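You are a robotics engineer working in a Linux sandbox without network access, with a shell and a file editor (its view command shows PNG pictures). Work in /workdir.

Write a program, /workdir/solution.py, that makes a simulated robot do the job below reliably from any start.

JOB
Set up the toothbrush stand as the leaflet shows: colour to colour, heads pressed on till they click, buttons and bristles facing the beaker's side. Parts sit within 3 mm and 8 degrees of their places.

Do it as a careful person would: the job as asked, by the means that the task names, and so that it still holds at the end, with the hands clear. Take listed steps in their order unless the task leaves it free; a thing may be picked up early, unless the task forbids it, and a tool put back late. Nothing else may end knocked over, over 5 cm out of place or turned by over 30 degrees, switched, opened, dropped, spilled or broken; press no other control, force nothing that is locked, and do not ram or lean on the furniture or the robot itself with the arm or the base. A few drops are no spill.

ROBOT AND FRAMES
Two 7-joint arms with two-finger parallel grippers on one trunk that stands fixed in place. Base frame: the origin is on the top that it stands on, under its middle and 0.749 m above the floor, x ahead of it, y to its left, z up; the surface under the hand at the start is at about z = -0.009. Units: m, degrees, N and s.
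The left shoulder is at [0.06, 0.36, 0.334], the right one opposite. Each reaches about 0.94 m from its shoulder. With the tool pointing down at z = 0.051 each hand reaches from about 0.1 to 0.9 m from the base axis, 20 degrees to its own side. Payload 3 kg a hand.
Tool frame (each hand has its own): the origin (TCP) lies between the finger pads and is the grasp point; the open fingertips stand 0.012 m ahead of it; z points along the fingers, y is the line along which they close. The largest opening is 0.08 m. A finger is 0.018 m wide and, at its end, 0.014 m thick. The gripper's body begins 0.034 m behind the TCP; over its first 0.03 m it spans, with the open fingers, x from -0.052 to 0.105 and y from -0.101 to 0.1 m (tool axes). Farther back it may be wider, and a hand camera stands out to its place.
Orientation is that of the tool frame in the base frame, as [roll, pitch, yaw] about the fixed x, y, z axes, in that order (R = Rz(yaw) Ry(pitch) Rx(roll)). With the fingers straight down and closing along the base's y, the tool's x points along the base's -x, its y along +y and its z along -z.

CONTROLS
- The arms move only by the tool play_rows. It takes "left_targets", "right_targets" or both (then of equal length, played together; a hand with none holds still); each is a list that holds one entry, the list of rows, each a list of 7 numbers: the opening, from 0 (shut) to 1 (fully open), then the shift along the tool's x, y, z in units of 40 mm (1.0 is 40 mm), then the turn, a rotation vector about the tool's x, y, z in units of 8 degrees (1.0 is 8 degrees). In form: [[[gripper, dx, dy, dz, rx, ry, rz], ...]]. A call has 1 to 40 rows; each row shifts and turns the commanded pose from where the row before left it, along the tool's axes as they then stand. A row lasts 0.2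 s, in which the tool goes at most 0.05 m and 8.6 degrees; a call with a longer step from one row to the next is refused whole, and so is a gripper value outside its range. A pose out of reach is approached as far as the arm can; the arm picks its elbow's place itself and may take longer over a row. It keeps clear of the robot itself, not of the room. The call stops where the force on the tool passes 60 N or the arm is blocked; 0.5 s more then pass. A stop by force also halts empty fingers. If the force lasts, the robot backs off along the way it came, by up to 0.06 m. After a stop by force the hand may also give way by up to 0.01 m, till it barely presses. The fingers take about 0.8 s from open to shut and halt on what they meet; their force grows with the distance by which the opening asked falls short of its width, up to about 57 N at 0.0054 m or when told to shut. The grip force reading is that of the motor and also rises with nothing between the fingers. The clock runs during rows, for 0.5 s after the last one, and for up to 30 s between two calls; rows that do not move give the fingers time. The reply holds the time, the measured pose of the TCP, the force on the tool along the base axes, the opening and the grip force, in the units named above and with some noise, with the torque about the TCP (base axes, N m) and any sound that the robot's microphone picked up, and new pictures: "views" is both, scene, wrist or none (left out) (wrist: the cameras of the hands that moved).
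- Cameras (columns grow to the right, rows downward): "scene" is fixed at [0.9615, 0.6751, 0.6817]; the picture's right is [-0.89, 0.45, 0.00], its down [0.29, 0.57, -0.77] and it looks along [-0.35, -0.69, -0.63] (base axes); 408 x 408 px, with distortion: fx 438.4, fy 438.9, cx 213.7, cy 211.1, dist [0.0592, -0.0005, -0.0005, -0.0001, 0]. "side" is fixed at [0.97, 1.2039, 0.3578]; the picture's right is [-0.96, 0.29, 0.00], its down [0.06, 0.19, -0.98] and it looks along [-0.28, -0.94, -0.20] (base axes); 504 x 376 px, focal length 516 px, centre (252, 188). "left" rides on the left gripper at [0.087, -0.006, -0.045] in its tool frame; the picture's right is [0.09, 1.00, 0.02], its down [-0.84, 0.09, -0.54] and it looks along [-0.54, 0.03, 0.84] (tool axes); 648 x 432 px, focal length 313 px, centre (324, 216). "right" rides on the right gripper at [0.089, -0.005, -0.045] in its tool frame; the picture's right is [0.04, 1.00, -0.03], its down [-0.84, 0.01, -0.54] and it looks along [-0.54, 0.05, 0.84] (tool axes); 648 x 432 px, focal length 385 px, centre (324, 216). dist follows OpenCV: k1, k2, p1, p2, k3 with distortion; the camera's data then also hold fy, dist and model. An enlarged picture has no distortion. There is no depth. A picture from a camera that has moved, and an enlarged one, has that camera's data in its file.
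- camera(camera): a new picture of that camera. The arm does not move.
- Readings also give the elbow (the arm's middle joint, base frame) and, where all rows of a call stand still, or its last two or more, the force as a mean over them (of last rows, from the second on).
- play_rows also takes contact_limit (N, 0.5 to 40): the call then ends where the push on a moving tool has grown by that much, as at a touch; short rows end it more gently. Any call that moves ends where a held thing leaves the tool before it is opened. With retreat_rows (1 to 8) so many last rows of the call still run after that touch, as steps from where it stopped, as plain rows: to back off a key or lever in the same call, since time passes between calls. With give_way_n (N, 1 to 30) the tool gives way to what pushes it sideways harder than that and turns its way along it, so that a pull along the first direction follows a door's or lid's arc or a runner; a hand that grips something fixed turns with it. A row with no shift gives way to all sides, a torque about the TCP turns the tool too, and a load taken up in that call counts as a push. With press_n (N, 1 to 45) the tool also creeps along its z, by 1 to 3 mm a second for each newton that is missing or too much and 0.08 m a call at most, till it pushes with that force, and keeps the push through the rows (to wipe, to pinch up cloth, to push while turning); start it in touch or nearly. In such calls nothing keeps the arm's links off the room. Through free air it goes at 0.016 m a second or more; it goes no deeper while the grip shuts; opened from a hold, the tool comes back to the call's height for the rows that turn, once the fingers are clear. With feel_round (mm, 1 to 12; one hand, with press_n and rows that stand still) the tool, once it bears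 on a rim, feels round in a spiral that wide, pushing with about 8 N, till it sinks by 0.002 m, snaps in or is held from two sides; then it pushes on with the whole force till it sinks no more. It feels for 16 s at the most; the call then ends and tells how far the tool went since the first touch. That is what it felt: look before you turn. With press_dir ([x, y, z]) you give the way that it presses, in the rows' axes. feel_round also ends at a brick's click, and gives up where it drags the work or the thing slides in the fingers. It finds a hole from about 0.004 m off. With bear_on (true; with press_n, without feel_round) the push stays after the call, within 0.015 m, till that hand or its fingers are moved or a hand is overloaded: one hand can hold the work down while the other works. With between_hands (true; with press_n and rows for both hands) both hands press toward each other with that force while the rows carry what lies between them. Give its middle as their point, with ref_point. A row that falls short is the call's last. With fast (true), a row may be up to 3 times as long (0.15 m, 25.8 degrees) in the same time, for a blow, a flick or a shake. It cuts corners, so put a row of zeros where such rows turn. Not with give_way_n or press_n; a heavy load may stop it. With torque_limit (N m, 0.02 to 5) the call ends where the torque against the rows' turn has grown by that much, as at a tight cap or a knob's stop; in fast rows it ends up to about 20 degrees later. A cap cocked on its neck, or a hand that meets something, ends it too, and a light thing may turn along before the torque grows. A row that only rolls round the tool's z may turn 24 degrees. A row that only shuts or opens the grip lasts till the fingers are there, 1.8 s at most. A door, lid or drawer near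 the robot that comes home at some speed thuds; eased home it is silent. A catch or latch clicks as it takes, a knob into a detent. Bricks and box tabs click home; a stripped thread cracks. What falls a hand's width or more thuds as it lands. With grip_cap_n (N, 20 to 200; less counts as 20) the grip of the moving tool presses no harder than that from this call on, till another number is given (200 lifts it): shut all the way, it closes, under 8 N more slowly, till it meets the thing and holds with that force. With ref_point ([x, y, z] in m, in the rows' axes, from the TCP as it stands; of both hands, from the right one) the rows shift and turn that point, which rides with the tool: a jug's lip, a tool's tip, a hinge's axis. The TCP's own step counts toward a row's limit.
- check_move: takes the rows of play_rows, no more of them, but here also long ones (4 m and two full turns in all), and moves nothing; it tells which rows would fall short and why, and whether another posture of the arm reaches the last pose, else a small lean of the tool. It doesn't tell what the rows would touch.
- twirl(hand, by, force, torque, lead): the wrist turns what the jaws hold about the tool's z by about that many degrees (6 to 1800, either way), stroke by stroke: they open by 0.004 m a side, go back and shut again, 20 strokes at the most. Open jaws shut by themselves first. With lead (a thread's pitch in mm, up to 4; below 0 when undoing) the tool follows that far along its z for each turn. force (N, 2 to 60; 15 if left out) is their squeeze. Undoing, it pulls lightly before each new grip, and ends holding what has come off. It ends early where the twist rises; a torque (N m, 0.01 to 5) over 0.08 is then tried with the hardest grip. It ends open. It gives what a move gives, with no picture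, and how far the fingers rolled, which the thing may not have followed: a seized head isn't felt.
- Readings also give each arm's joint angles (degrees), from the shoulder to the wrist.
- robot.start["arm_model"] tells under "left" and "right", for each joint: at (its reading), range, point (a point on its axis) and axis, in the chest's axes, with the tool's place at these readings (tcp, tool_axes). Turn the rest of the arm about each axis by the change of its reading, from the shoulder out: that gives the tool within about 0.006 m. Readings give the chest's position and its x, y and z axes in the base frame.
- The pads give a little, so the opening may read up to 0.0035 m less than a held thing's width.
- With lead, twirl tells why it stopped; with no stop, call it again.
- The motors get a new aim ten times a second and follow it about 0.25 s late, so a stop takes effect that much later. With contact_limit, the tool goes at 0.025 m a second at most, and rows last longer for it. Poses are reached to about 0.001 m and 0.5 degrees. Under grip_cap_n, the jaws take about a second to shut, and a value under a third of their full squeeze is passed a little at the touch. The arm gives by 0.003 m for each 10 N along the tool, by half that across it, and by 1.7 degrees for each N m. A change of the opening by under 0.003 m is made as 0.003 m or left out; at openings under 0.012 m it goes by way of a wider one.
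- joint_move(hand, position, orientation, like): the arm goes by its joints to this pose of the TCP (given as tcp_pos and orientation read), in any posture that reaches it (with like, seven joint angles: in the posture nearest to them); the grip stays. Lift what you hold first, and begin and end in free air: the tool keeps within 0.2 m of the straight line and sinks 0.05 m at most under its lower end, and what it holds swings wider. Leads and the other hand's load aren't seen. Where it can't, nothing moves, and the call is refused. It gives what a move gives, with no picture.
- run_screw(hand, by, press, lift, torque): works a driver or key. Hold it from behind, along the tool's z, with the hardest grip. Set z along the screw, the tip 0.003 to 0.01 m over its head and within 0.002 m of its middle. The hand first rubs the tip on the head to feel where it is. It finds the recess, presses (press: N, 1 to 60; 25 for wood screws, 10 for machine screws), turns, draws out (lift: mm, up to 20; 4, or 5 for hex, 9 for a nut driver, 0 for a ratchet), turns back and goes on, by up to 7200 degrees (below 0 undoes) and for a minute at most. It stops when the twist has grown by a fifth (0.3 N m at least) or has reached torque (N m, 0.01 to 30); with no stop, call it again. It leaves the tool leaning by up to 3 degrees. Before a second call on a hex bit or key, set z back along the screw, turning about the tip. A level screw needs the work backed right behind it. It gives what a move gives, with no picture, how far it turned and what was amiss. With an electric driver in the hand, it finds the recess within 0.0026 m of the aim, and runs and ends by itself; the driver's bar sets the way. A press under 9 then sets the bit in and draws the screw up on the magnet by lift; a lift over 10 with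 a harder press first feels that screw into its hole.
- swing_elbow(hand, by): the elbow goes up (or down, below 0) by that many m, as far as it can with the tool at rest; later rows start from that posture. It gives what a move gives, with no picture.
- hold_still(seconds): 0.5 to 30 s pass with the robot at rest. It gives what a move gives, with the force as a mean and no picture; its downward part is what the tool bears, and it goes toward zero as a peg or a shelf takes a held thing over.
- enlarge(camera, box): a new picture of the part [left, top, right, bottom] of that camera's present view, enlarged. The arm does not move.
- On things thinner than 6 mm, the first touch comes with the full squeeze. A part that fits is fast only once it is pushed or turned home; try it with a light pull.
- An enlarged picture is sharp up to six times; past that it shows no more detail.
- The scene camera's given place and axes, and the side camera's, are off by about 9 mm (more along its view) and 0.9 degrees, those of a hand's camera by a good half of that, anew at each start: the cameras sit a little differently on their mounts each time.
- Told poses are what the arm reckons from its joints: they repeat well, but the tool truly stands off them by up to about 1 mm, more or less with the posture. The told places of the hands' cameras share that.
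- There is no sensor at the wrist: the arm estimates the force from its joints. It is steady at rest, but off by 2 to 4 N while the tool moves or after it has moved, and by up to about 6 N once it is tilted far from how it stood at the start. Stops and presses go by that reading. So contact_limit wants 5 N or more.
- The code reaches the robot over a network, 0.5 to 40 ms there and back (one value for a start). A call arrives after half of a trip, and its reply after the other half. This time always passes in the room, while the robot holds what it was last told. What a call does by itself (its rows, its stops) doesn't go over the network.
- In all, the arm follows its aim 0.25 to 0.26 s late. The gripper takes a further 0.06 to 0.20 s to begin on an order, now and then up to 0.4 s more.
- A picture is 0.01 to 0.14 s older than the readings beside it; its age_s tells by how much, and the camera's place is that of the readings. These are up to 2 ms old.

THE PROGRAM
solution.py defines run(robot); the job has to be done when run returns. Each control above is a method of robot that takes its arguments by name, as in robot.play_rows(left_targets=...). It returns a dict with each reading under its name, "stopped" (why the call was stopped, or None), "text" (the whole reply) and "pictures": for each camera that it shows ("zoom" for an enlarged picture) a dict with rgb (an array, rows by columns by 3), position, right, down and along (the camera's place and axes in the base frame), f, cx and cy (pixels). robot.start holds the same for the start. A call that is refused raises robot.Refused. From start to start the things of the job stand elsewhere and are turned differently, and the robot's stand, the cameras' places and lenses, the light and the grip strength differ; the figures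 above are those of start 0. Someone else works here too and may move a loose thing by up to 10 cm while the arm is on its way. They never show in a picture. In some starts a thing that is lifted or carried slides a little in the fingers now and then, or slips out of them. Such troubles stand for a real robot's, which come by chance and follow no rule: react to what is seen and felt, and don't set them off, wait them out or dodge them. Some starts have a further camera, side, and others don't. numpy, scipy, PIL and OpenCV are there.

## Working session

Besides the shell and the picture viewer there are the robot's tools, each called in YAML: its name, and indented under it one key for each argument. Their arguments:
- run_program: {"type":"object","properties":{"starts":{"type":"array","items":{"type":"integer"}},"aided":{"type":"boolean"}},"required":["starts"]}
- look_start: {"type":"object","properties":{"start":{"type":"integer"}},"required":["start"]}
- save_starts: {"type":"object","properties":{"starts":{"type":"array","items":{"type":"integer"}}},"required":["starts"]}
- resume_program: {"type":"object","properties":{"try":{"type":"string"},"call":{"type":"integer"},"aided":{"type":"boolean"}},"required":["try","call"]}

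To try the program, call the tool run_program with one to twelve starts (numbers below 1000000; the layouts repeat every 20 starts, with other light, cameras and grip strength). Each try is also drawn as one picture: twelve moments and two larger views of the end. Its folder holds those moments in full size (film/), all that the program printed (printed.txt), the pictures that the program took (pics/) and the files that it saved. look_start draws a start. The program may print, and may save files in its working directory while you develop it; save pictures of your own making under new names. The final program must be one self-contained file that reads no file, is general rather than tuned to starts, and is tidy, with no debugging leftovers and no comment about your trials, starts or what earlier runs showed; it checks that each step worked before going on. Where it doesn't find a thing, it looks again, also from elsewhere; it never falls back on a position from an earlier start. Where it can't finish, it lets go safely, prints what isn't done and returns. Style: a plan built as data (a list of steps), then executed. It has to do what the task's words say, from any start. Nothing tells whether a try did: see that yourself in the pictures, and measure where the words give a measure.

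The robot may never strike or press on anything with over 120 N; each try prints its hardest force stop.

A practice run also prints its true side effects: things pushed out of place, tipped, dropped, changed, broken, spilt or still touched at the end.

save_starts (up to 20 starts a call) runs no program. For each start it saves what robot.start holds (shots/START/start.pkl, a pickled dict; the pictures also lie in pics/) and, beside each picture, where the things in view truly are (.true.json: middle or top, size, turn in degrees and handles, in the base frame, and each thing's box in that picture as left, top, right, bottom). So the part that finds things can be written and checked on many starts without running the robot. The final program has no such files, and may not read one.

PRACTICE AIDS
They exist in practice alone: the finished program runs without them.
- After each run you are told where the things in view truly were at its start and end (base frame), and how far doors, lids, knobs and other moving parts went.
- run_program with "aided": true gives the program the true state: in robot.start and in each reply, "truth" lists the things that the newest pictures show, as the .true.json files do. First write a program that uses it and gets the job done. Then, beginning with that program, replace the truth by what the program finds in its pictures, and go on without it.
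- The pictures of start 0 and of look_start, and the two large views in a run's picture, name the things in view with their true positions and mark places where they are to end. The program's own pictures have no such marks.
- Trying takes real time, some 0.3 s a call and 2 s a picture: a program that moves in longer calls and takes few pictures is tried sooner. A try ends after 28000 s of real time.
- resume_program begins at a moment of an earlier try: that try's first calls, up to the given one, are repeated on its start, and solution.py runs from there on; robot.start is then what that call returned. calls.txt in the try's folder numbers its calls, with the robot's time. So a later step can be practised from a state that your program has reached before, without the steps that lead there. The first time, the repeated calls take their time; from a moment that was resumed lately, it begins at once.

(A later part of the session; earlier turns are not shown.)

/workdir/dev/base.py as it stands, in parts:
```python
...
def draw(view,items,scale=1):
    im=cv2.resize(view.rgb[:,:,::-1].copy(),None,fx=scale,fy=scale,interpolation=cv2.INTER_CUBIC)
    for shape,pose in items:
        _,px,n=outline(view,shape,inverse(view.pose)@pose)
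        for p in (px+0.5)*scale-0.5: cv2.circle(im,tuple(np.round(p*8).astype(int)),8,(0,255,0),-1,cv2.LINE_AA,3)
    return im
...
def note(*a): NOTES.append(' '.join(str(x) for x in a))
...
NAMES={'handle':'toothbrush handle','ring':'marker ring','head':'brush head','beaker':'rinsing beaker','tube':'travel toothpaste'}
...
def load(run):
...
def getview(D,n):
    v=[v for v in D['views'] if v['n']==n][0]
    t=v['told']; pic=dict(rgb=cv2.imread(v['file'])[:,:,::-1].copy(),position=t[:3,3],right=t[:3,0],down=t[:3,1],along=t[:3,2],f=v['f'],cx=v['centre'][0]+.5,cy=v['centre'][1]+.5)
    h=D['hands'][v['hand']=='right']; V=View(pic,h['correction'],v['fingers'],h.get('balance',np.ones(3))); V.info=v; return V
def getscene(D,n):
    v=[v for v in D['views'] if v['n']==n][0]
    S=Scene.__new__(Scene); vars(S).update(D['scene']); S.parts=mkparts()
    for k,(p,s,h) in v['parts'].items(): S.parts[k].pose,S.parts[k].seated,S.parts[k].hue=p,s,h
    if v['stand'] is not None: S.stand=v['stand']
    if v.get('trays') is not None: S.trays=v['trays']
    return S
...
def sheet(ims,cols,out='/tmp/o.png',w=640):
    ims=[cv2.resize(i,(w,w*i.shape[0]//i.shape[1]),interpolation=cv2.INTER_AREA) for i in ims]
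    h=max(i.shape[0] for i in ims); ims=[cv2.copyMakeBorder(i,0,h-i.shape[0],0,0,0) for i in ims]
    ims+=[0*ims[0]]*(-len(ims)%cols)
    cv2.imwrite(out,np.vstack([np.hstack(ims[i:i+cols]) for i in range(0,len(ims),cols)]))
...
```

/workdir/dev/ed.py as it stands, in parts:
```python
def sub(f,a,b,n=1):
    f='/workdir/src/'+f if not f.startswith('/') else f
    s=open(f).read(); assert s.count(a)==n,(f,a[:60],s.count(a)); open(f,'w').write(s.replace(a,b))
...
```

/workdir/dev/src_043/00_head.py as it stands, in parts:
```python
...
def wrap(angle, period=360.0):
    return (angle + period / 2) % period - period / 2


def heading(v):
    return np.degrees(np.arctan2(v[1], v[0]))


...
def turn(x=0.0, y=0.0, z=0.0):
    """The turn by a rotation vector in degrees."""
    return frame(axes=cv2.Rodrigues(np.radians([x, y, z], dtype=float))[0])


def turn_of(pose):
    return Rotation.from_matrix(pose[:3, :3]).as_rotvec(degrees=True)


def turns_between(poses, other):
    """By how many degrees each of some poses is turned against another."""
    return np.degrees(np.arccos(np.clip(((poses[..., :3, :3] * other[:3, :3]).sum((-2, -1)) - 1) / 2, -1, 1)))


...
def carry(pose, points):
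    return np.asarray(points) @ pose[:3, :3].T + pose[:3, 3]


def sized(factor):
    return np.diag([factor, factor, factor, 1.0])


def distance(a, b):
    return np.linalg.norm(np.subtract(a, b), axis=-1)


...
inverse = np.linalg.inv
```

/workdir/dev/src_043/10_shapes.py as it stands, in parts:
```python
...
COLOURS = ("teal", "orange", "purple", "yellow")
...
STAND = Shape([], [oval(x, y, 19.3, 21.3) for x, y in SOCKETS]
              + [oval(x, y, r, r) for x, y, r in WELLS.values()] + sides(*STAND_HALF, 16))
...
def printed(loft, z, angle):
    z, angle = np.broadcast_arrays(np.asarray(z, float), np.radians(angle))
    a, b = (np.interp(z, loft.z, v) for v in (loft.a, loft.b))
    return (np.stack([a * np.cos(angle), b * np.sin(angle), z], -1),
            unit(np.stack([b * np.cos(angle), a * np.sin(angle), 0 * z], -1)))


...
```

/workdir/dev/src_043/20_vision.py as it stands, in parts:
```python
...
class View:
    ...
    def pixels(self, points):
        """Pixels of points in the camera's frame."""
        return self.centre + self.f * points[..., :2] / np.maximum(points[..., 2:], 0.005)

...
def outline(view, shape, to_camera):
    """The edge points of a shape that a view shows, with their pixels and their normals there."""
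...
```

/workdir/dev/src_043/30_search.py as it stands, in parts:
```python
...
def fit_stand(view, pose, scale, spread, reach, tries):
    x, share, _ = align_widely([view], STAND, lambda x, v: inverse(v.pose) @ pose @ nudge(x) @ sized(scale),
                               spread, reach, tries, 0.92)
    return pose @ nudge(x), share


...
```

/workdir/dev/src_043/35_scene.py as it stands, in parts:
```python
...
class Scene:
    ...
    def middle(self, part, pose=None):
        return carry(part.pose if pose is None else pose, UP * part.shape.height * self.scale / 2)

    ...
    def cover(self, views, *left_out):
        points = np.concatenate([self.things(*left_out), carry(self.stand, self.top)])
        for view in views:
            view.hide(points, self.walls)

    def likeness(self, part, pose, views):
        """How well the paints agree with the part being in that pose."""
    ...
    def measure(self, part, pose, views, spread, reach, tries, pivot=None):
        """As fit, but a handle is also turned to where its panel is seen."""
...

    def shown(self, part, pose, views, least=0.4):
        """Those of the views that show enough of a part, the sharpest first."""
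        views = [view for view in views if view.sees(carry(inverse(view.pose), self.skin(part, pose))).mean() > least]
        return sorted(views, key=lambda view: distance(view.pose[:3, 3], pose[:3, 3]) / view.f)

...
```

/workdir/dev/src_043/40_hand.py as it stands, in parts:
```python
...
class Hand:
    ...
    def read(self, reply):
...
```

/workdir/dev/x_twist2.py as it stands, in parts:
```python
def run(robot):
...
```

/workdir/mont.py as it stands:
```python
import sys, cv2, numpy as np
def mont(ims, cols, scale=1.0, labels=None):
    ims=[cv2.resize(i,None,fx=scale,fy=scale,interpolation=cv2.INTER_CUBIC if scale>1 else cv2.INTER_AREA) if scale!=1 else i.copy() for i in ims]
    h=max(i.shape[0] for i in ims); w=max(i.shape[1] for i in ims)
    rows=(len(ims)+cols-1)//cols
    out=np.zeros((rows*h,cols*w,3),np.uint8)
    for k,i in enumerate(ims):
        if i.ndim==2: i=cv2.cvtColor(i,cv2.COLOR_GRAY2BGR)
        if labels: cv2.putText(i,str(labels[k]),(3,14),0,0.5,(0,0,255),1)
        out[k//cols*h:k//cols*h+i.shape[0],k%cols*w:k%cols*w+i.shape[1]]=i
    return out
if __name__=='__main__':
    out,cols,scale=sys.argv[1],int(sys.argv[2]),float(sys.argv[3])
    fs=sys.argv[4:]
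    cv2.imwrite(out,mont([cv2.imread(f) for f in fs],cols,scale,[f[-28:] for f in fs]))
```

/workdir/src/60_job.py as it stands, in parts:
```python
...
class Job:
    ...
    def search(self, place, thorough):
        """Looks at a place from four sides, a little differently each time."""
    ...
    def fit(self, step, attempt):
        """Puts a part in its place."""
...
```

```bash
cd /workdir && cat > /tmp/t.py <<'E'
exec(open('dev/base.py').read())
D=load('044_start285')
ims=[]
for n in (73,74,75,76,77):
    V=getview(D,n); S=getscene(D,n); p=S.parts['head','yellow']; S.cover([V],p)
    out=[]
    for a in range(-180,180,20):
        pose,share=S.fit(p,p.pose@turn(z=a),[V],[0.001,0.001,0.002,.5,.5,8],0.002,0)
        out.append((round(share,2),round(S.likeness(p,pose,[V]),2),a,round(heading(pose[:3,0])+90),pose))
    out.sort(key=lambda o:-o[0]); print(n,[o[:4] for o in out[:6]])
    ims.append(draw(V,[(p.shape,out[0][4]@sized(S.scale))]))
sheet(ims,3,w=500)
E
python3 /tmp/t.py
```

```text
73 [(np.float64(0.82), np.float32(0.66), -20, 29), (np.float64(0.82), np.float32(0.66), 0, 29), (np.float64(0.82), np.float32(0.66), 20, 29), (np.float64(0.72), np.float32(0.3), -180, 211), (np.float64(0.65), np.float32(0.4), -160, 223), (np.float64(0.65), np.float32(0.39), 160, 192)]
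74 [(np.float64(0.81), np.float32(0.42), -20, 63), (np.float64(0.79), np.float32(0.41), -40, 53), (np.float64(0.77), np.float32(0.32), 20, 111), (np.float64(0.76), np.float32(0.32), 0, 89), (np.float64(0.73), np.float32(0.47), -120, -26), (np.float64(0.73), np.float32(0.32), 160, 260)]
75 [(np.float64(0.82), np.float32(0.75), -60, 52), (np.float64(0.81), np.float32(0.73), -40, 52), (np.float64(0.81), np.float32(0.71), -20, 52), (np.float64(0.61), np.float32(0.16), 0, 89), (np.float64(0.61), np.float32(0.35), 60, 144), (np.float64(0.61), np.float32(0.12), 100, 183)]
76 [(np.float64(0.83), np.float32(0.94), -60, 51), (np.float64(0.83), np.float32(0.94), -40, 52), (np.float64(0.72), np.float32(0.65), -20, 62), (np.float64(0.64), np.float32(0.32), 0, 94), (np.float64(0.61), np.float32(0.36), 20, 118), (np.float64(0.61), np.float32(0.36), 40, 135)]
77 [(np.float64(0.82), np.float32(0.89), -60, 51), (np.float64(0.82), np.float32(0.87), -40, 52), (np.float64(0.82), np.float32(0.86), -20, 53), (np.float64(0.62), np.float32(0.71), -80, 20), (np.float64(0.62), np.float32(0.33), 40, 137), (np.float64(0.61), np.float32(0.1), -180, -71)]
```

```bash
cd /workdir && cat src/30_search.py | sed -n 40,115p; cat > /tmp/t.py <<'E'
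import glob,re,numpy as np
for f in sorted(glob.glob('runs/0[34]*/printed.txt')):
    if f<'runs/036': continue
    hand=None; R={}
    for l in open(f):
        m=re.search(r'pick (\w+)(?: \(\w+\))? (left|right)',l)
        if m: kind,hand=m.groups(); first=True
        m=re.search(r'\] in hand ([\d.]+) \[(.*?)\]',l)
        if m and hand and first:
            first=False; R.setdefault(hand,[]).append((kind[:2],float(m.group(2).split()[1])))
    if R: print(f[5:18],' | '.join(h[0]+' '+' '.join('%s%.1f'%(k[0] if k!='he' else 'H',y) for k,y in v) for h,v in R.items()))
E
python3 /tmp/t.py
```

```text
            for paint, weight, points in looks:
                for x, y, z in carry(placing @ sized(scale), points):
                    i, j = round(x / self.cell), round(y / self.cell)
                    if abs(i) < rows and abs(j) < columns:
                        seen = self.layer(paint, z)[max(i, 0):rows + min(i, 0), max(j, 0):columns + min(j, 0)]
                        score[max(-i, 0):rows - max(i, 0), max(-j, 0):columns - max(j, 0)] += weight / len(points) * seen
            which[score > best] = k
            best = np.maximum(best, score)
        best, found = cv2.GaussianBlur(best, (0, 0), 1.0), []
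        for _ in range(count):
            i, j = np.unravel_index(np.argmax(best), best.shape)
            found.append((float(best[i, j]), shift(*self.low + np.array([i, j]) * self.cell) @ placings[which[i, j]]))
            cv2.circle(best, (int(j), int(i)), int(apart / self.cell), -9, -1)
        return found


def fit_stand(view, pose, scale, spread, reach, tries):
    x, share, _ = align_widely([view], STAND, lambda x, v: inverse(v.pose) @ pose @ nudge(x) @ sized(scale),
                               spread, reach, tries, 0.92)
    return pose @ nudge(x), share


def find_stand(views, height):
    """The stand's rough pose and the size of a nominal mm, or None."""
    looks = [("pale", 0.7, border(58, 106)), ("pale", 0.3, np.r_[grid([-40], [-58, 0, 58], [0]), grid([0], [-20, 20, 60], [0])]),
             ("pale", -0.5, border(80, 136)), ("pale", -0.5, [(x + d, y + d, 0) for x, y in SOCKETS for d in (-4, 4)])]
    chart = Chart(views, (0.1, -0.6), (0.9, 0.6), 0.004)
    for _, pose in chart.find(looks, MM, [shift(z=height) @ turn(z=a) for a in range(0, 360, 4)], 4, 0.04):
        def to_camera(x, view, pose=pose):
            k = 7 + 2 * views.index(view)
            return shift(*x[k:k + 2]) @ inverse(view.pose) @ pose @ nudge(x) @ sized(MM * (1 + x[6]))

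        spread = [0.006, 0.006, 0.004, 0.1, 0.1, 2, 0.05] + [0.004] * (2 * len(views))
        x, share, _ = align_widely(views, STAND, to_camera, spread, 0.006, 8)
        if share > 0.6:
            return pose @ nudge(x), MM * (1 + x[6])
    return None


def sight_stand(views, pose, scale):
    """Triples (view, points on the stand, their pixels) for the views that show the stand well."""
    sightings = []
    for view in views:
        seen, share = fit_stand(view, pose, scale, [0.008] * 3 + [0.7] * 3, 0.005, 25)
        points, pixels, _ = outline(view, STAND, inverse(view.pose) @ seen @ sized(scale))
        if share > 0.72 and len(points) > 100:
            sightings.append((view, points[::len(points) // 12], pixels[::len(points) // 12]))
    return sightings


def calibrate(sightings, touches, pose, scale):
    """The stand's pose, the size of a nominal mm and how each hand's camera truly sits.

    For each hand, sightings lists its views of the stand, and touches the height at which it felt its top.
    """
    spread = np.array([0.02, 0.02, 0.02, 5, 0.1] + ([0.004, 0.004, 0.007] + [0.5] * 3 + [0.5 * MM] * 3) * len(sightings))

    def stand(x):
        return shift(*pose[:3, 3] + x[:3]) @ turn(z=heading(pose[:3, 0]) + x[3])

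    def misses(z):
        x, found = z * spread, [z]
        for own, triples in zip(x[5:].reshape(-1, 9), sightings):
            for view, points, pixels in triples:
                eye = shift(*own[6:]) @ view.told @ nudge(own)
                seen = carry(inverse(eye) @ stand(x), points * scale * (1 + x[4]))
                found.append(((view.pixels(seen) - pixels) * seen[:, 2:] / view.f / (0.6 * MM)).ravel())
        found += [[(touch + own[8] - stand(x)[2, 3]) / (0.3 * MM)] for own, touch in zip(x[5:].reshape(-1, 9), touches)]
        return np.concatenate(found)

    result = least_squares(misses, np.zeros(len(spread)), loss="soft_l1", f_scale=2)
    note("calibration", [len(s) for s in sightings], result.fun.std().round(2), touches, stand(result.x * spread)[:3, 3] * 1e3)
    if np.percentile(np.abs(result.fun), 85) > 2.5:
        raise Setback("the views of the stand do not agree")
    x = result.x * spread
    return stand(x), scale * (1 + x[4]), [nudge(own) for own in x[5:].reshape(-1, 9)]
```

```bash
cd /workdir && cat lg.sh; ls runs/044_start285; sed -i "s#printed.txt#log.txt#" /tmp/t.py; python3 /tmp/t.py
```

```text
f () 
{ 
    awk -v a=$2 -v b=$3 '{n=substr($1,2)+0; if($1!~/^\[/)n=p; p=n} n>=a&&n<=b' runs/$1/log.txt | sed 's/  */ /g' | cut -c1-140
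}
f "$@"
calls.txt
data.pkl
film
film.png
log.txt
pics
printed.txt
solution.py
036_start175/ l H0.2 H-0.2 H-0.1 t-0.0 | r H-0.3
037_start175/ l H-0.5 H0.2 H0.3 t-0.1 | r H-0.1
038_start193/ l H0.0 H0.1 t-0.3 | r H0.7
039_start175/ l r0.1 r-0.3
040_start193/ l r-0.1 | r r0.0
041_start207/ r h0.7 h0.7 h0.5 h0.3 r0.4 b0.5 | l r-0.5 r-0.1 r-0.2 H-0.2 H-0.3 H0.2 H-0.2 t-0.5
041_start212/ r h-0.4 h-0.5 h-0.3 h-0.2 b-0.1 | l r0.1 r-0.0 r0.1 r0.1 H0.1 H0.4 H0.1 H0.4 t0.1
041_start213/ r h-0.1 h0.0 h-0.4 h-0.0 b0.4 | l h-0.5 r0.0 r-0.3 r-0.2 H-0.3 H-0.5 H-0.5 H-0.5 t-0.3 H-0.1 H-0.3 H-0.3 t-0.2
041_start215/ r h-1.6 h-0.7 h-1.2 h-1.1 r-1.0 b-1.0 | l r0.2 r0.2 H0.4 H0.1 H0.3 H-0.2 t0.5 r0.2 r0.3 H0.2 H0.1 H0.1 H0.3 t0.1
041_start233/ r h-0.6 h-0.6 h-0.5 b-0.4 | l h0.7 r-0.1 r0.0 r0.2 H0.2 H-0.3 H0.1 H0.1 t-0.2 H0.3 H0.2 H0.1 t0.0
041_start235/ r h0.2 h0.1 h-0.3 h0.0 r-0.0 H0.2 b-0.3 | l r0.0 r-0.0 H-0.1 H0.1 H-0.1 H-0.1 t0.0 r0.0 r-0.2 r-0.0 H-0.1 H-0.0 H-0.3 t-0.1
042_start241/ r h-0.2 h-0.0 h0.2 h0.3 h-0.1 b-0.2 | l r0.3 r0.0 r0.2 r0.2 H0.1 H-0.1 H-0.1 H0.0 t0.2
042_start244/ r h-0.5 h-0.7 h-1.0 h-0.6 r-0.7 H-0.7 H-0.4 | l r0.1 r-0.3 r-0.3 H0.3 H-0.1 H-0.2 H-0.0 H0.0 H0.2 H-0.1 H0.4 H-0.1 H-0.0 H0.2 H0.2
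042_start246/ r h0.2 h0.1 h-0.1 h0.8 b0.1 | l r-0.2 r-0.0 r-0.2 r0.2 H0.1 H-0.1 H-0.3 H0.1 t0.1
042_start248/ r h-0.1 h0.1 h0.3 h0.2 r0.2 b-0.3 | l r-0.1 r-0.1 r-0.2 H0.0 H-0.4 H-0.0 H-0.1 t-0.1
042_start253/ r h0.1 h0.0 h0.0 b0.0 | l h0.8 r0.5 r0.3 r0.4 t0.5 H0.5 H0.3 H0.3 H0.2 r0.1 r0.2 H0.1 H0.1 H0.5 H0.4 t0.3
042_start255/ r h-0.1 h0.5 h0.2 h-0.0 r0.0 H-0.1 H0.1 b-0.0 | l r0.3 r0.0 H0.1 t0.4 H-0.0 H0.6 H0.2 r0.4 r0.1 H-0.2 H0.1
044_start280/ r h0.3 h0.6 h0.5 h0.2 b0.5 | l r0.2 r-0.2 r-0.1 r-0.1 H-0.3 H-0.2 H-0.6 H-0.4 t-0.1
044_start285/ r h0.2 h0.4 h0.2 h0.5 b0.4 | l r-2.0 r-1.9 r-2.0 r-1.2 H-2.2 H-2.0 H-2.1 H-1.6 t-0.5
044_start291/ r h-0.8 h-0.2 h0.1 h-0.8 r-0.3 H-0.3 H-0.3 b-0.4 t-0.4 | l r-0.2 r-0.2 r-0.1 H0.2 H0.2
044_start294/ r h-0.3 h-0.4 h-0.1 h-0.2 b-0.1 | l r-0.4 r-0.2 r0.0 r-0.5 H-0.4 H0.5 H-0.4 H-0.3 t0.1
044_start296/ r h0.5 h0.4 h0.6 h0.7 b0.7 | l r0.1 r-0.2 r-0.1 r-0.0 H-0.2 H-0.1 H0.0 H0.2 t0.3
044_start299/ r h-0.1 h0.1 h-0.4 h-0.0 b-0.2 | l r-0.0 r0.0 r0.2 r0.2 H0.0 H0.1 H0.1 H-0.0 H0.1 t0.1
```

```bash
cd /workdir && grep -H calibration runs/04[124]*/log.txt | awk -F: '{a[$1]=$0} END{for(k in a)print a[k]}' | sort | sed 's/np.float64//g; s/  */ /g' | cut -c6-90
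```

```text
041_start207/log.txt:[52 p14] calibration [6, 6] 0.35 [(0.0202), (0.0202)] [512.5 -71
041_start212/log.txt:[52 p14] calibration [6, 6] 0.34 [(0.0263), (0.02660000000000000
041_start213/log.txt:[52 p14] calibration [6, 6] 0.41 [(0.0248), (0.02470000000000000
041_start215/log.txt:[52 p14] calibration [6, 6] 0.49 [(0.0294), (0.0285)] [444.8 -59
041_start233/log.txt:[52 p14] calibration [6, 6] 0.35 [(0.024700000000000003), (0.025
041_start235/log.txt:[52 p14] calibration [6, 6] 0.33 [(0.0289), (0.0292)] [444.2 -58
042_start241/log.txt:[52 p14] calibration [6, 6] 0.32 [(0.024200000000000003), (0.023
042_start244/log.txt:[52 p14] calibration [6, 6] 0.33 [(0.0272), (0.0272)] [410.7 -18
042_start246/log.txt:[52 p14] calibration [6, 6] 0.33 [(0.0195), (0.01960000000000000
042_start248/log.txt:[52 p14] calibration [6, 6] 0.34 [(0.021099999999999997), (0.020
042_start253/log.txt:[52 p14] calibration [6, 6] 0.34 [(0.024700000000000003), (0.025
042_start255/log.txt:[52 p14] calibration [6, 6] 0.36 [(0.029300000000000003), (0.029
044_start280/log.txt:[52 p14] calibration [6, 6] 0.36 [(0.0217), (0.02179999999999999
044_start285/log.txt:[52 p14] calibration [6, 6] 0.6 [(0.025400000000000002), (0.0263
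044_start291/log.txt:[52 p14] calibration [6, 6] 0.38 [(0.022000000000000002), (0.022
044_start294/log.txt:[52 p14] calibration [6, 6] 0.3 [(0.021099999999999997), (0.0217
044_start296/log.txt:[98 p27] calibration [6, 6] 0.33 [(0.023700000000000002), (0.022
044_start299/log.txt:[52 p14] calibration [6, 6] 0.33 [(0.020599999999999997), (0.020
```

```bash
cd /workdir && cat src/00_head.py src/15_body.py; cat dev/harness.py | head -70
```

```text
"""Sets up the toothbrush stand: handles, marker rings, brush heads, beaker and toothpaste."""
import copy
import itertools
from collections import Counter, namedtuple
from contextlib import suppress

import cv2
import numpy as np
from scipy.optimize import least_squares
from scipy.spatial import cKDTree
from scipy.spatial.transform import Rotation

MM = 0.001
UP = np.array([0.0, 0.0, 1.0])


class Setback(Exception):
    """A step did not go as planned."""


# ---------------------------------------------------------------- geometry

def unit(v):
    v = np.asarray(v, float)
    return v / np.maximum(np.linalg.norm(v, axis=-1, keepdims=True), 1e-12)


def dot(a, b):
    return (a * b).sum(-1, keepdims=True)


def across(v, axis):
    """The part of a vector that is square to an axis."""
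    return v - axis * dot(v, axis)


def wrap(angle, period=360.0):
    return (angle + period / 2) % period - period / 2


def heading(v):
    return np.degrees(np.arctan2(v[1], v[0]))


def angle_between(a, b):
    return np.degrees(np.arccos(np.clip(unit(a) @ unit(b), -1, 1)))


def frame(origin=(0, 0, 0), axes=np.eye(3)):
    pose = np.eye(4)
    pose[:3, :3], pose[:3, 3] = axes, origin
    return pose


def shift(x=0.0, y=0.0, z=0.0):
    return frame((x, y, z))


def turn(x=0.0, y=0.0, z=0.0):
    """The turn by a rotation vector in degrees."""
    return frame(axes=cv2.Rodrigues(np.radians([x, y, z], dtype=float))[0])


def turn_of(pose):
    return Rotation.from_matrix(pose[:3, :3]).as_rotvec(degrees=True)


def turns_between(poses, other):
    """By how many degrees each of some poses is turned against another."""
    return np.degrees(np.arccos(np.clip(((poses[..., :3, :3] * other[:3, :3]).sum((-2, -1)) - 1) / 2, -1, 1)))


def upright(pose):
    return shift(*pose[:3, 3]) @ turn(z=heading(pose[:3, 0]))


def nudge(six):
    return shift(*six[:3]) @ turn(*six[3:6])


def carry(pose, points):
    return np.asarray(points) @ pose[:3, :3].T + pose[:3, 3]


def sized(factor):
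    return np.diag([factor, factor, factor, 1.0])


def distance(a, b):
    return np.linalg.norm(np.subtract(a, b), axis=-1)


def ramp(x, low, high):
    return np.clip((x - low) / (high - low), 0, 1)


inverse = np.linalg.inv


def hand_boxes(opening):
    """The low and high corners of boxes round the hand, in the tool's frame. The first six are its fingers."""
    h = opening / 2 / MM
    finger = np.array([[(-9.2, h, -5), (9.2, h + 14.5, 12.5)], [(-10, h + 7, -13), (10, h + 20, -5)],
                       [(-10.5, h + 10, -37), (10.5, h + 26.5, -13)]])
    body = [[(-20, -101, -45), (20, 101, -35)], [(-30, -104, -150), (30, 104, -45)], [(-53, -18, -80), (-26, 18, -38)],
            [(75, -22, -78), (112, 22, -38)], [(25, -14, -102), (85, 14, -62)], [(-50, -50, -280), (50, 50, -100)]]
    return MM * np.concatenate([finger, np.sort(finger * (1, -1, 1), 1), body])


def corners_of(box):
    return grid(*np.transpose(box))


import pickle, time, traceback
np.set_printoptions(precision=1,suppress=True,linewidth=170)
_LOG=open('log.txt','w'); _R=[]
def note(*a):
    print('[%d p%d]'%(_R[0].calls,_R[0].pics) if _R else '',*a,file=_LOG,flush=True)
    if a and str(a[0]) in('STEP','SETBACK','look','pick') or str(a[0]).startswith('in hand'): _compare(a[0])
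_NAMES={'handle':'toothbrush handle','ring':'marker ring','head':'brush head','beaker':'rinsing beaker','tube':'travel toothpaste'}
_J=[]; _SAID={}
def _compare(tag):
    T=_R[0].truth; j=_J[0]
    if not T or not j.scene or tag in('STEP','pick'): return
    for t in T:
        ks=[p for p in j.scene.known() if _NAMES[p.kind]==t['name']]
        if t['name'] not in _NAMES.values(): continue
        d=min([distance(j.scene.middle(p),t['centre']) for p in ks]+[9])
        key=tuple(np.round(t['centre'],2))
        if d>.004 and key not in _SAID: _SAID[key]=1; print('      TRUTH off by %d:'%(d*1e3),t['name'],t['centre'],t['yaw'],t['tilt'],file=_LOG,flush=True)
_LAST={}
def _moves(T):
    if not _J: return
    j=_J[0]; held=[_NAMES[h.load.kind] for h in j.hands if h.load]
    for h in j.hands:
        if h.load and T:
            p=h.pose@h.held; m=j.scene.middle(h.load,p)+p[:3,0]*1.5e-3*(h.load.kind=='head'); ts=[t for t in T if t['name'] in held]
            if ts:
                t=min(ts,key=lambda t:distance(t['centre'],m)); e=(t['centre']-m)@h.pose[:3,:3]*1e3; y=wrap(t['yaw']-heading(p[:3,1]),SYMMETRY[h.load.kind])*(SYMMETRY[h.load.kind]>90)
                if np.abs(e).max()>2.2 or abs(y)>4 or abs(t['tilt']-angle_between(p[:3,2],UP))>2: note('      TRUTH in hand',e,'yaw %.0f tilt %d'%(y,t['tilt']))
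    for name in {t['name'] for t in T or []}:
        now=[t for t in T if t['name']==name]; old=_LAST.setdefault(name,[]); full=4 if name in list(_NAMES.values())[:3] else 1
        for t in now:
            if any(distance(o['centre'],t['centre'])<.0025 for o in old): continue
            gone=[o for o in old if all(distance(o['centre'],n['centre'])>=.0025 for n in now)]
            if len(old)==full and gone:
                o=min(gone,key=lambda o:distance(o['centre'],t['centre'])); old.remove(o)
                if name not in held and not o.get('held'): note('      TRUTH moved',name,o['centre'],o['yaw'],'->',t['centre'],t['yaw'],t['tilt'])
            old.append(dict(t,held=name in held))
_MAXP=180
class _Abort(BaseException): pass
class _Robot:
    def __init__(s,r): s.r=r; s.start=r.start; s.Refused=r.Refused; s.calls=0; s.pics=0; s.truth=None; s.aided='truth' in r.start; s.views=[]
    def __getattr__(s,n):
        def f(**k):
            s.calls+=1
            if s.pics>_MAXP or s.calls>1500: raise _Abort()
            rep=getattr(s.r,n)(**k)
            if rep.get('pictures'): s.pics+=1; s.truth=rep.get('truth'); _moves(s.truth)
            if rep.get('stopped') and ('contact_limit' not in k or rep['stopped'][:14] not in _SAID or '60 N' in rep['stopped']): _SAID[rep['stopped'][:14]]=1; note('stopped',rep['stopped'])
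            if rep.get('heard'): note('heard',rep['heard'])
            return rep
        return f
_init=Job.__init__
def _init2(self,robot): _init(self,robot); _J.append(self)
Job.__init__=_init2
_pic=Hand.picture
def _pic2(self,*a):
    v=_pic(self,*a); j=_J[0]
    _R[0].views.append(dict(n=_R[0].pics,hand=self.name,told=v.told,cor=self.correction,bal=self.balance,f=v.f,centre=v.centre,fingers=v.fingers,pose=self.pose,width=self.width,held=self.held if self.load else None,load=(self.load.kind,self.load.colour) if self.load else None,truth=_R[0].truth,
        parts={k:(p.pose,p.seated,p.hue) for k,p in j.parts.items()},stand=j.scene.stand if j.scene else None,trays=list(j.scene.trays) if j.scene else None))
    return v
Hand.picture=_pic2
def _judge(end):
    T=max(end,key=len); j=_J[0]; S=j.scene; st=[t for t in T if t['name']=='toothbrush stand'][0]; bad=[]; worst=[0,0]
    F=shift(*st['centre'][:2],st['foot_top_z'][1])@turn(z=st['yaw']-90)
    for (k,c),p in j.parts.items():
        place=WELLS[k][:2] if k in WELLS else SOCKETS[S.order.index(c)]
        m=carry(F,S.scale*np.array([place[0]+1.5*(k=='head'),place[1],STATIONS.get(k,0)-DEPTHS.get(k,19.8)+p.shape.height/2]))
        ts=[t for t in T if t['name']==_NAMES[k]]
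        if not ts: bad.append(k); continue
```

```bash
cd /workdir && cat > /tmp/t.py <<'E'
exec(open('dev/base.py').read())
ims=[]
for run in('044_start285','041_start215','041_start213','044_start294'):
    D=load(run); n0=D['n0']; S=getscene(D,n0); print(run,S.scale)
    T=[t for v in D['views'] if v['truth'] for t in v['truth'] if t['name']=='toothbrush stand']
    for n in range(n0-12,n0):
        V=getview(D,n); c=V.pose; V.pose=V.told
        seen,share=fit_stand(V,S.stand,S.scale,[.008]*3+[.7]*3,.005,25)
        pts,px,_=outline(V,STAND,inverse(V.pose)@seen@sized(S.scale))
        if n in(n0-7,n0-1) and run[-3:] in('285','215'): ims.append(draw(V,[(STAND,seen@sized(S.scale))],1.5))
        V.pose=c; s=carry(inverse(c)@S.stand,pts*S.scale); e=(V.pixels(s)-px)*s[:,2:]/V.f*1e3
        print(' ',n,V.info['hand'],'%.2f'%share,len(pts),e.mean(0),e.std(0),s[:,2].mean().round(2))
    print([np.r_[h['correction'][:3,3]*1e3,turn_of(h['correction'])] for h in D['hands']])
sheet(ims,2,w=800)
E
python3 /tmp/t.py
```

```text
044_start285 0.000994977948324554
  3 left 1.00 419 [-0.41  0.64] [0.15 0.4 ] 0.33
  4 left 0.95 419 [0.71 0.38] [0.14 0.24] 0.5
  5 left 0.99 419 [-0.3  -0.59] [0.11 0.41] 0.42
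  6 left 0.99 419 [ 0.47 -0.02] [0.21 0.31] 0.35
  7 left 0.99 419 [0.41 0.47] [0.12 0.24] 0.28
  8 left 0.93 349 [0.22 0.15] [0.29 0.34] 0.13
  9 right 0.99 419 [-0.22 -0.45] [0.1  0.21] 0.34
  10 right 0.99 419 [-0.1  -0.48] [0.09 0.17] 0.5
  11 right 1.00 419 [ 0.19 -0.28] [0.19 0.15] 0.42
  12 right 0.98 419 [0.5  0.14] [0.09 0.1 ] 0.35
  13 right 1.00 419 [-0.14 -0.35] [0.06 0.16] 0.28
  14 right 0.89 313 [-0.22 -0.36] [0.31 0.13] 0.13
[array([-4.01, -4.26, -1.15, -0.04,  0.2 , -0.18]), array([-6.76,  0.79, -3.39, -0.49, -0.07,  0.44])]
041_start215 0.0010464696491618004
  3 left 1.00 419 [-0.98 -0.01] [0.09 0.09] 0.33
  4 left 0.98 419 [-0.24  0.02] [0.09 0.06] 0.5
  5 left 1.00 419 [0.23 0.01] [0.07 0.24] 0.43
  6 left 0.95 419 [ 0.48 -0.14] [0.16 0.14] 0.35
  7 left 1.00 419 [-0.45  0.46] [0.15 0.18] 0.28
  8 left 0.95 372 [-0.15 -0.42] [0.28 0.12] 0.13
  9 right 1.00 419 [0.21 0.27] [0.12 0.16] 0.34
  10 right 0.95 419 [ 0.98 -0.17] [0.04 0.05] 0.51
  11 right 1.00 419 [-0.41  0.68] [0.12 0.2 ] 0.42
  12 right 0.94 419 [-0.23  0.58] [0.14 0.14] 0.35
  13 right 1.00 419 [0.55 0.21] [0.12 0.23] 0.28
  14 right 0.89 371 [0.57 0.08] [0.24 0.34] 0.13
[array([ 4.06, -5.26, -7.97,  0.12, -0.05,  0.01]), array([-1.28,  0.48, -7.12,  0.11,  0.05, -0.1 ])]
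041_start213 0.0010171103975361708
  3 left 0.98 419 [0.07 0.19] [0.12 0.19] 0.33
  4 left 0.95 419 [0.21 0.23] [0.07 0.09] 0.49
  5 left 1.00 419 [-0.01 -0.45] [0.11 0.18] 0.42
  6 left 0.89 419 [ 0.25 -0.39] [0.08 0.2 ] 0.34
  7 left 1.00 419 [0.03 0.12] [0.13 0.19] 0.27
  8 left 0.90 273 [0.15 0.02] [0.29 0.22] 0.13
  9 right 1.00 419 [-0.21  0.14] [0.17 0.24] 0.34
  10 right 0.96 419 [ 0.17 -0.42] [0.07 0.14] 0.5
  11 right 1.00 419 [-0.15  0.18] [0.06 0.23] 0.42
  12 right 1.00 419 [0.3  0.25] [0.03 0.12] 0.35
  13 right 0.99 419 [ 0.2  -0.11] [0.08 0.21] 0.28
  14 right 0.91 265 [-0.2 -0.1] [0.2  0.23] 0.14
[array([-5.77,  3.46, -4.12,  0.34,  0.14, -0.13]), array([ 0.43, -0.01, -5.3 , -0.14,  0.95, -0.39])]
044_start294 0.0010479618728318975
  3 left 0.96 419 [-0.13  0.36] [0.06 0.22] 0.33
  4 left 0.99 419 [-0.27 -0.22] [0.07 0.13] 0.5
  5 left 1.00 419 [-0.1  0.4] [0.1  0.11] 0.42
  6 left 0.97 419 [0.24 0.3 ] [0.11 0.05] 0.34
  7 left 1.00 419 [-0.02  0.2 ] [0.07 0.19] 0.28
  8 left 0.95 314 [-0.32 -0.06] [0.19 0.25] 0.12
  9 right 1.00 419 [ 0.27 -0.07] [0.16 0.13] 0.33
  10 right 0.95 419 [0.19 0.05] [0.05 0.04] 0.5
  11 right 0.99 419 [-0.25 -0.14] [0.08 0.11] 0.42
  12 right 0.91 419 [-0.23 -0.06] [0.11 0.07] 0.34
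  13 right 0.95 419 [ 0.07 -0.05] [0.11 0.16] 0.27
  14 right 0.94 257 [ 0.21 -0.07] [0.3 0.1] 0.13
[array([-2.09,  3.56,  4.64,  0.05,  0.07,  0.42]), array([ 0.86, -0.24, -0.13, -0.23, -0.28, -0.13])]
```

View /tmp/o.png

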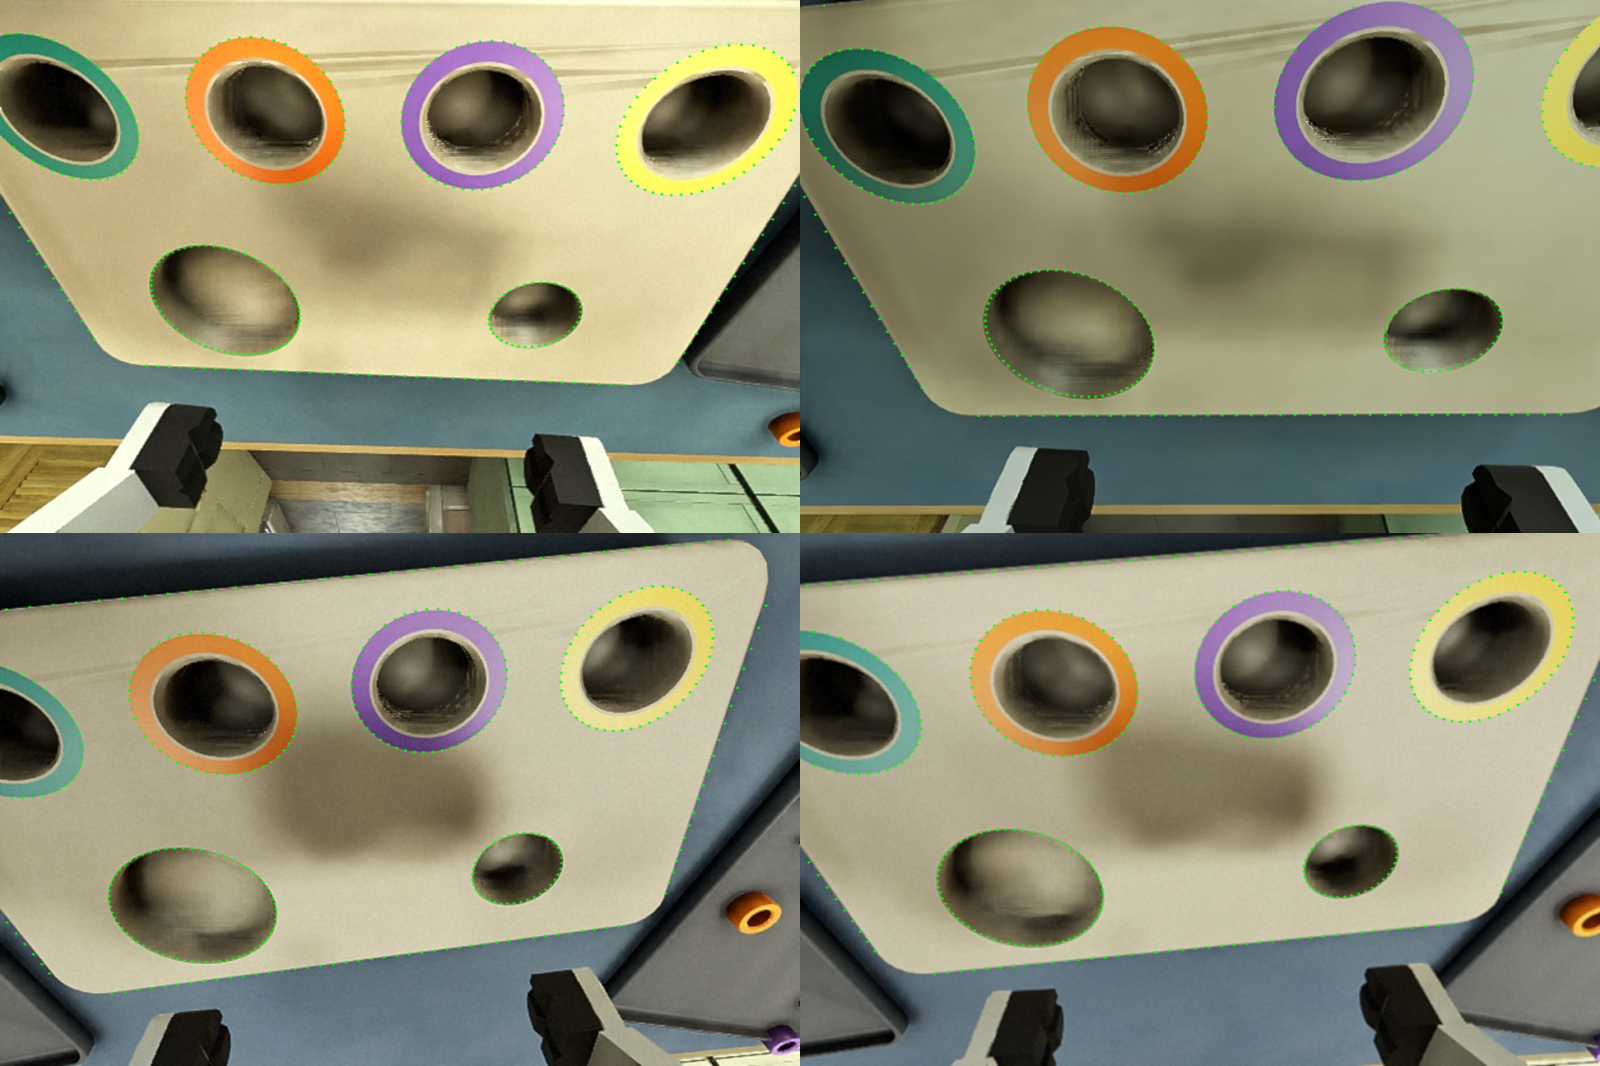

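```bash
cd /workdir && cat > /tmp/t.py <<'E'
exec(open('dev/base.py').read())
from multiprocessing import Pool
def one(run):
    D=load(run); n=D['views'][-1]['n']; S=getscene(D,n); V=[getview(D,n-1),getview(D,n)]; T=D['views'][-1]['truth']+D['views'][-2]['truth']; o=[]
    for k in('handle','head'):
      for c in COLOURS:
        p=S.parts[k,c]
        if p.pose is None: continue
        S.cover(V,p); sh=S.shown(p,p.pose,V)
        t=min([t for t in T if t['name']==NAMES[k]],key=lambda t:distance(t['centre'],S.middle(p)))
        if not sh: o.append('--'); continue
        r=[]
        for a in(0,15):
            pose,share=S.measure(p,p.pose@turn(z=a),sh,[.002,.002,.002,1,1,8],.003,3)
            r.append('%+.0f'%wrap(heading(pose[:3,1])-t['yaw']))
        o.append('%s(%d %.2f %.1f)'%('/'.join(r),len(sh),share,S.likeness(p,pose,sh)))
      o.append('\n      ')
    return run[-3:]+' '+' '.join(o).strip()
runs=[r[5:-9] for r in sorted(glob.glob('runs/04[124]*/data.pkl'))]
with Pool(6) as P: print('\n'.join(P.map(one,runs)))
E
OMP_NUM_THREADS=1 python3 /tmp/t.py
```

```text
207 +0/+1(2 0.88 0.8) -1/-1(2 0.90 0.7) +2/+2(2 0.92 0.9) -2/-2(2 0.86 1.0) 
       -1/-1(2 0.77 0.7) +1/+1(2 0.81 0.6) -2/-2(2 0.91 0.6) -1/+0(2 0.84 0.7)
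212 -0/-0(2 0.92 0.6) -1/-1(2 0.93 0.8) +1/+1(2 0.87 0.9) +0/+0(2 0.91 1.0) 
       +0/+1(2 0.88 0.5) +0/+1(2 0.86 0.6) +1/+2(2 0.79 0.5) +1/+1(2 0.83 0.6)
213 -1/-1(2 0.92 0.6) -0/+0(2 0.86 1.0) +3/+4(2 0.90 1.0) +1/+1(2 0.93 1.1) 
       +1/+2(2 0.88 0.6) +1/+5(1 0.89 1.0) -2/-1(2 0.88 0.5) -0/+9(1 0.79 0.5)
215 +4/+4(2 0.82 0.5) -1/-0(2 0.86 1.0) +2/+2(2 0.87 0.8) -2/-1(2 0.88 0.9) 
       -1/-0(2 0.83 0.7) -1/-0(2 0.86 0.6) -1/-0(2 0.78 0.6) -1/-1(2 0.84 0.7)
233 -1/-0(2 0.87 0.4) -4/-4(2 0.79 1.1) +0/+0(2 0.88 1.0) -3/-3(2 0.81 1.0) 
       -3/-2(2 0.89 0.7) -0/+4(2 0.84 0.9) -1/-1(2 0.88 0.6) -1/+1(2 0.84 0.5)
235 +0/+0(2 0.88 0.2) -1/-1(2 0.86 0.7) +1/+1(2 0.90 0.6) -1/-1(2 0.88 1.0) 
       -3/-1(2 0.84 0.6) -0/+0(2 0.85 0.5) -1/-0(2 0.81 0.4) +1/+1(2 0.87 0.6)
241 +2/+3(2 0.86 0.7) +1/+1(2 0.90 0.9) +1/+1(2 0.85 0.6) +0/+0(2 0.80 0.8) 
       -1/-0(2 0.83 0.3) -1/+0(2 0.81 0.4) +3/+7(2 0.78 0.4) +1/+2(2 0.81 0.5)
244 -0/+0(2 0.77 0.2) +2/+3(2 0.82 1.1) -1/-0(2 0.86 0.8) -2/-1(2 0.83 1.1) 
       +7/+6(2 0.81 1.0) -178/+180(2 0.68 0.9)
246 -1/-1(2 0.90 0.7) +0/+0(2 0.89 0.7) +0/+1(2 0.88 0.6) -1/-1(2 0.93 1.0) 
       +3/+3(2 0.81 0.6) +2/+2(2 0.80 0.4) -1/+0(2 0.82 0.5) -0/+0(2 0.88 0.5)
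248 -1/-1(2 0.95 1.0) +0/+1(2 0.91 1.0) -0/+0(2 0.95 0.6) +0/+1(1 0.90 0.9) 
       +0/+1(2 0.82 0.8) -1/-1(2 0.83 0.5) -0/+0(2 0.86 0.5) +1/+1(2 0.92 0.5)
253 +0/+1(2 0.91 0.5) -0/-0(2 0.96 0.7) +1/+1(2 0.93 0.9) +0/+0(2 0.95 1.0) 
       -0/+19(2 0.77 0.6) -3/-2(2 0.83 0.5) -2/-1(2 0.89 0.5) +0/+1(2 0.83 0.5)
255 -- -- +1/+1(2 0.94 0.7) -- 
       -- -- --
280 +1/+1(2 0.89 0.8) -0/+0(2 0.83 0.9) +1/+1(2 0.93 1.0) -3/-3(2 0.80 1.0) 
       +1/+2(2 0.75 0.8) +5/+6(2 0.68 0.6) +1/+2(2 0.74 0.6) +2/+2(2 0.80 0.8)
285 +1/+1(2 0.89 0.7) +3/+3(2 0.81 0.9) +1/+1(2 0.91 0.6) +1/+1(2 0.91 0.9) 
       -2/-2(2 0.88 0.6) +1/+1(2 0.90 0.6) -3/-2(2 0.91 0.6) +42/+51(2 0.72 0.4)
291 +1/+1(2 0.97 0.5) +0/+0(2 0.96 0.8) +2/+2(2 0.88 0.7) +0/+0(2 0.95 1.0) 
       +1/+3(2 0.86 0.5) -1/-0(2 0.86 0.5) -2/-2(2 0.90 0.6) -2/-2(2 0.88 0.7)
294 +5/+5(2 0.77 0.2) -1/-1(2 0.84 0.7) +1/+1(2 0.80 0.6) -4/-4(2 0.83 1.0) 
       -2/+0(2 0.86 0.8) +2/+3(2 0.82 0.6) -1/-0(2 0.88 0.6) -1/-0(2 0.88 0.7)
296 +1/+1(2 0.87 0.5) -6/+1(2 0.78 0.8) -3/-2(2 0.80 1.0) -5/-4(2 0.84 0.9) 
       -2/-1(2 0.83 0.6) -3/-3(2 0.81 0.5) +0/+2(2 0.79 0.6) +1/+2(2 0.82 0.7)
299 +1/+1(2 0.90 0.5) -1/-1(2 0.93 0.8) +2/+2(2 0.90 0.6) -2/-1(2 0.90 0.8) 
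       -1/-1(2 0.84 0.6) -0/-0(2 0.85 0.4) -3/-2(2 0.91 0.6) -1/-1(2 0.85 0.7)
```

```bash
cd /workdir && cat > /tmp/e.py <<'E'
exec(open('/workdir/dev/ed.py').read())
sub('35_scene.py','''    def shown(self, part, pose, views, least=0.4):''','''    def verify(self, part, views, spread, reach):
        """Measures a part where it is thought to be, though a head may have twisted; returns None if it is not there."""
        def merit(fit):
            return fit[1] + 0.15 * self.likeness(part, fit[0], views) - min(turns_between(fit[0], part.pose), 60) / 1500

        fits = [self.measure(part, part.pose, views, spread, reach, 8 // len(views))]
        if part.kind == "head":
            twists = (10, 25) if fits[0][1] > 0.8 else (10, 25, 45, 70, 100, 130, 165)
            fits += [self.fit(part, fits[0][0] @ turn(z=way * twist), views, [*spread[:5], 8], reach)
                     for twist in twists for way in (-1, 1)]
            fits = [self.fit(part, max(fits, key=merit)[0], views, spread, reach / 3)]
        pose, share = fits[0]
        likeness = self.likeness(part, pose, views)
        note("look", part, "%.2f %.2f" % (share, likeness), (pose[:3, 3] - part.pose[:3, 3]) * 1e3, turn_of(inverse(part.pose) @ pose))
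        return pose if share > 0.6 - 0.1 * len(views) and likeness > 0.1 else None

    def shown(self, part, pose, views, least=0.4):''')
E
python3 /tmp/e.py; cat > /tmp/t.py <<'E'
exec(open('dev/base.py').read())
from multiprocessing import Pool
import re
def one(run):
    D=load(run); L=open(f'runs/{run}/log.txt').read(); o=[]
    for m in re.finditer(r'p(\d+)\] look head \((\w+)\) ([\d.]+)',L):
        n,c=int(m.group(1)),m.group(2)
        if float(m.group(3))<.5: continue
        V=getview(D,n); S=getscene(D,n); p=S.parts['head',c]; S.cover([V],p); P=p.pose
        t=min([t for t in V.info['truth'] if t['name']==NAMES['head']],key=lambda t:distance(t['centre'],S.middle(p)))
        if t['tilt']>5: continue
        up=P[2,3]>.08; sp=[.001,.001,.002,.5,.5,4] if up else [.002,.002,.001,.5,.5,6]
        r=[wrap(heading(S.measure(p,P,[V],sp,.002,8)[0][:3,1])-t['yaw'])]
        for a in(0,9,-18,40,-85,180):
            p.pose=P@turn(z=a); t0=time.time(); pose=S.verify(p,[V],sp,.002)
            r.append(999 if pose is None else wrap(heading(pose[:3,1])-t['yaw']))
        o.append((run[-3:],n,up,np.array(r),time.time()-t0))
    return o
runs=[r[5:-9] for r in sorted(glob.glob('runs/04[124]*/data.pkl'))]
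with Pool(6) as P: R=sum(P.map(one,runs),[])
for up in(0,1):
    A=np.array([r[3] for r in R if r[2]==up]); print(up,len(A),np.percentile(np.abs(A),[50,90,97],axis=0))
for r in R:
    if np.abs(r[3]).max()>6: print(r[:4])
print(np.mean([r[4] for r in R]))
E
nproc; time OMP_NUM_THREADS=1 python3 /tmp/t.py
```

```text
2
0 121 [[0.33 0.34 0.34 0.34 0.34 0.34 0.34]
 [0.71 0.7  0.71 0.71 0.73 0.71 0.71]
 [0.86 0.92 0.92 0.92 0.92 0.92 0.92]]
1 127 [[0.35 0.31 0.31 0.3  0.31 0.3  0.31]
 [1.09 0.77 0.77 0.77 0.85 0.78 0.84]
 [7.15 1.12 1.12 1.15 1.33 1.21 1.53]]
('235', 126, np.True_, array([ -0.38,  -0.35,  -0.34,  -0.35, 999.  ,  -0.35, 999.  ]))
('235', 127, np.True_, array([  0.04,  -0.01,   0.03,   0.02, 999.  ,  -0.02, 999.  ]))
('241', 69, np.True_, array([ 8.  , -0.35, -0.36, -0.37, -0.37, -0.36, -0.37]))
('241', 74, np.True_, array([ -0.98,  -0.91,  -0.91,  -0.88,  -0.87,  -1.53, 999.  ]))
('253', 94, np.True_, array([-6.91,  0.23,  0.22,  0.23,  0.23,  0.22,  0.23]))
('253', 99, np.True_, array([ 6.81, -0.05, -0.07, -0.04, -0.05, -0.04, -0.04]))
('285', 75, np.True_, array([42.67, -0.13, -0.12, -0.12, -0.11, -0.12, -0.11]))
('285', 76, np.True_, array([42.27, -0.24, -0.25, -0.24, -0.25, -0.27, -0.27]))
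('285', 77, np.True_, array([43.22,  1.43,  1.42,  1.32,  1.31,  1.29,  1.27]))
2.115663230419159
real	6m54.052s
user	13m33.956s
sys	0m1.497s
```

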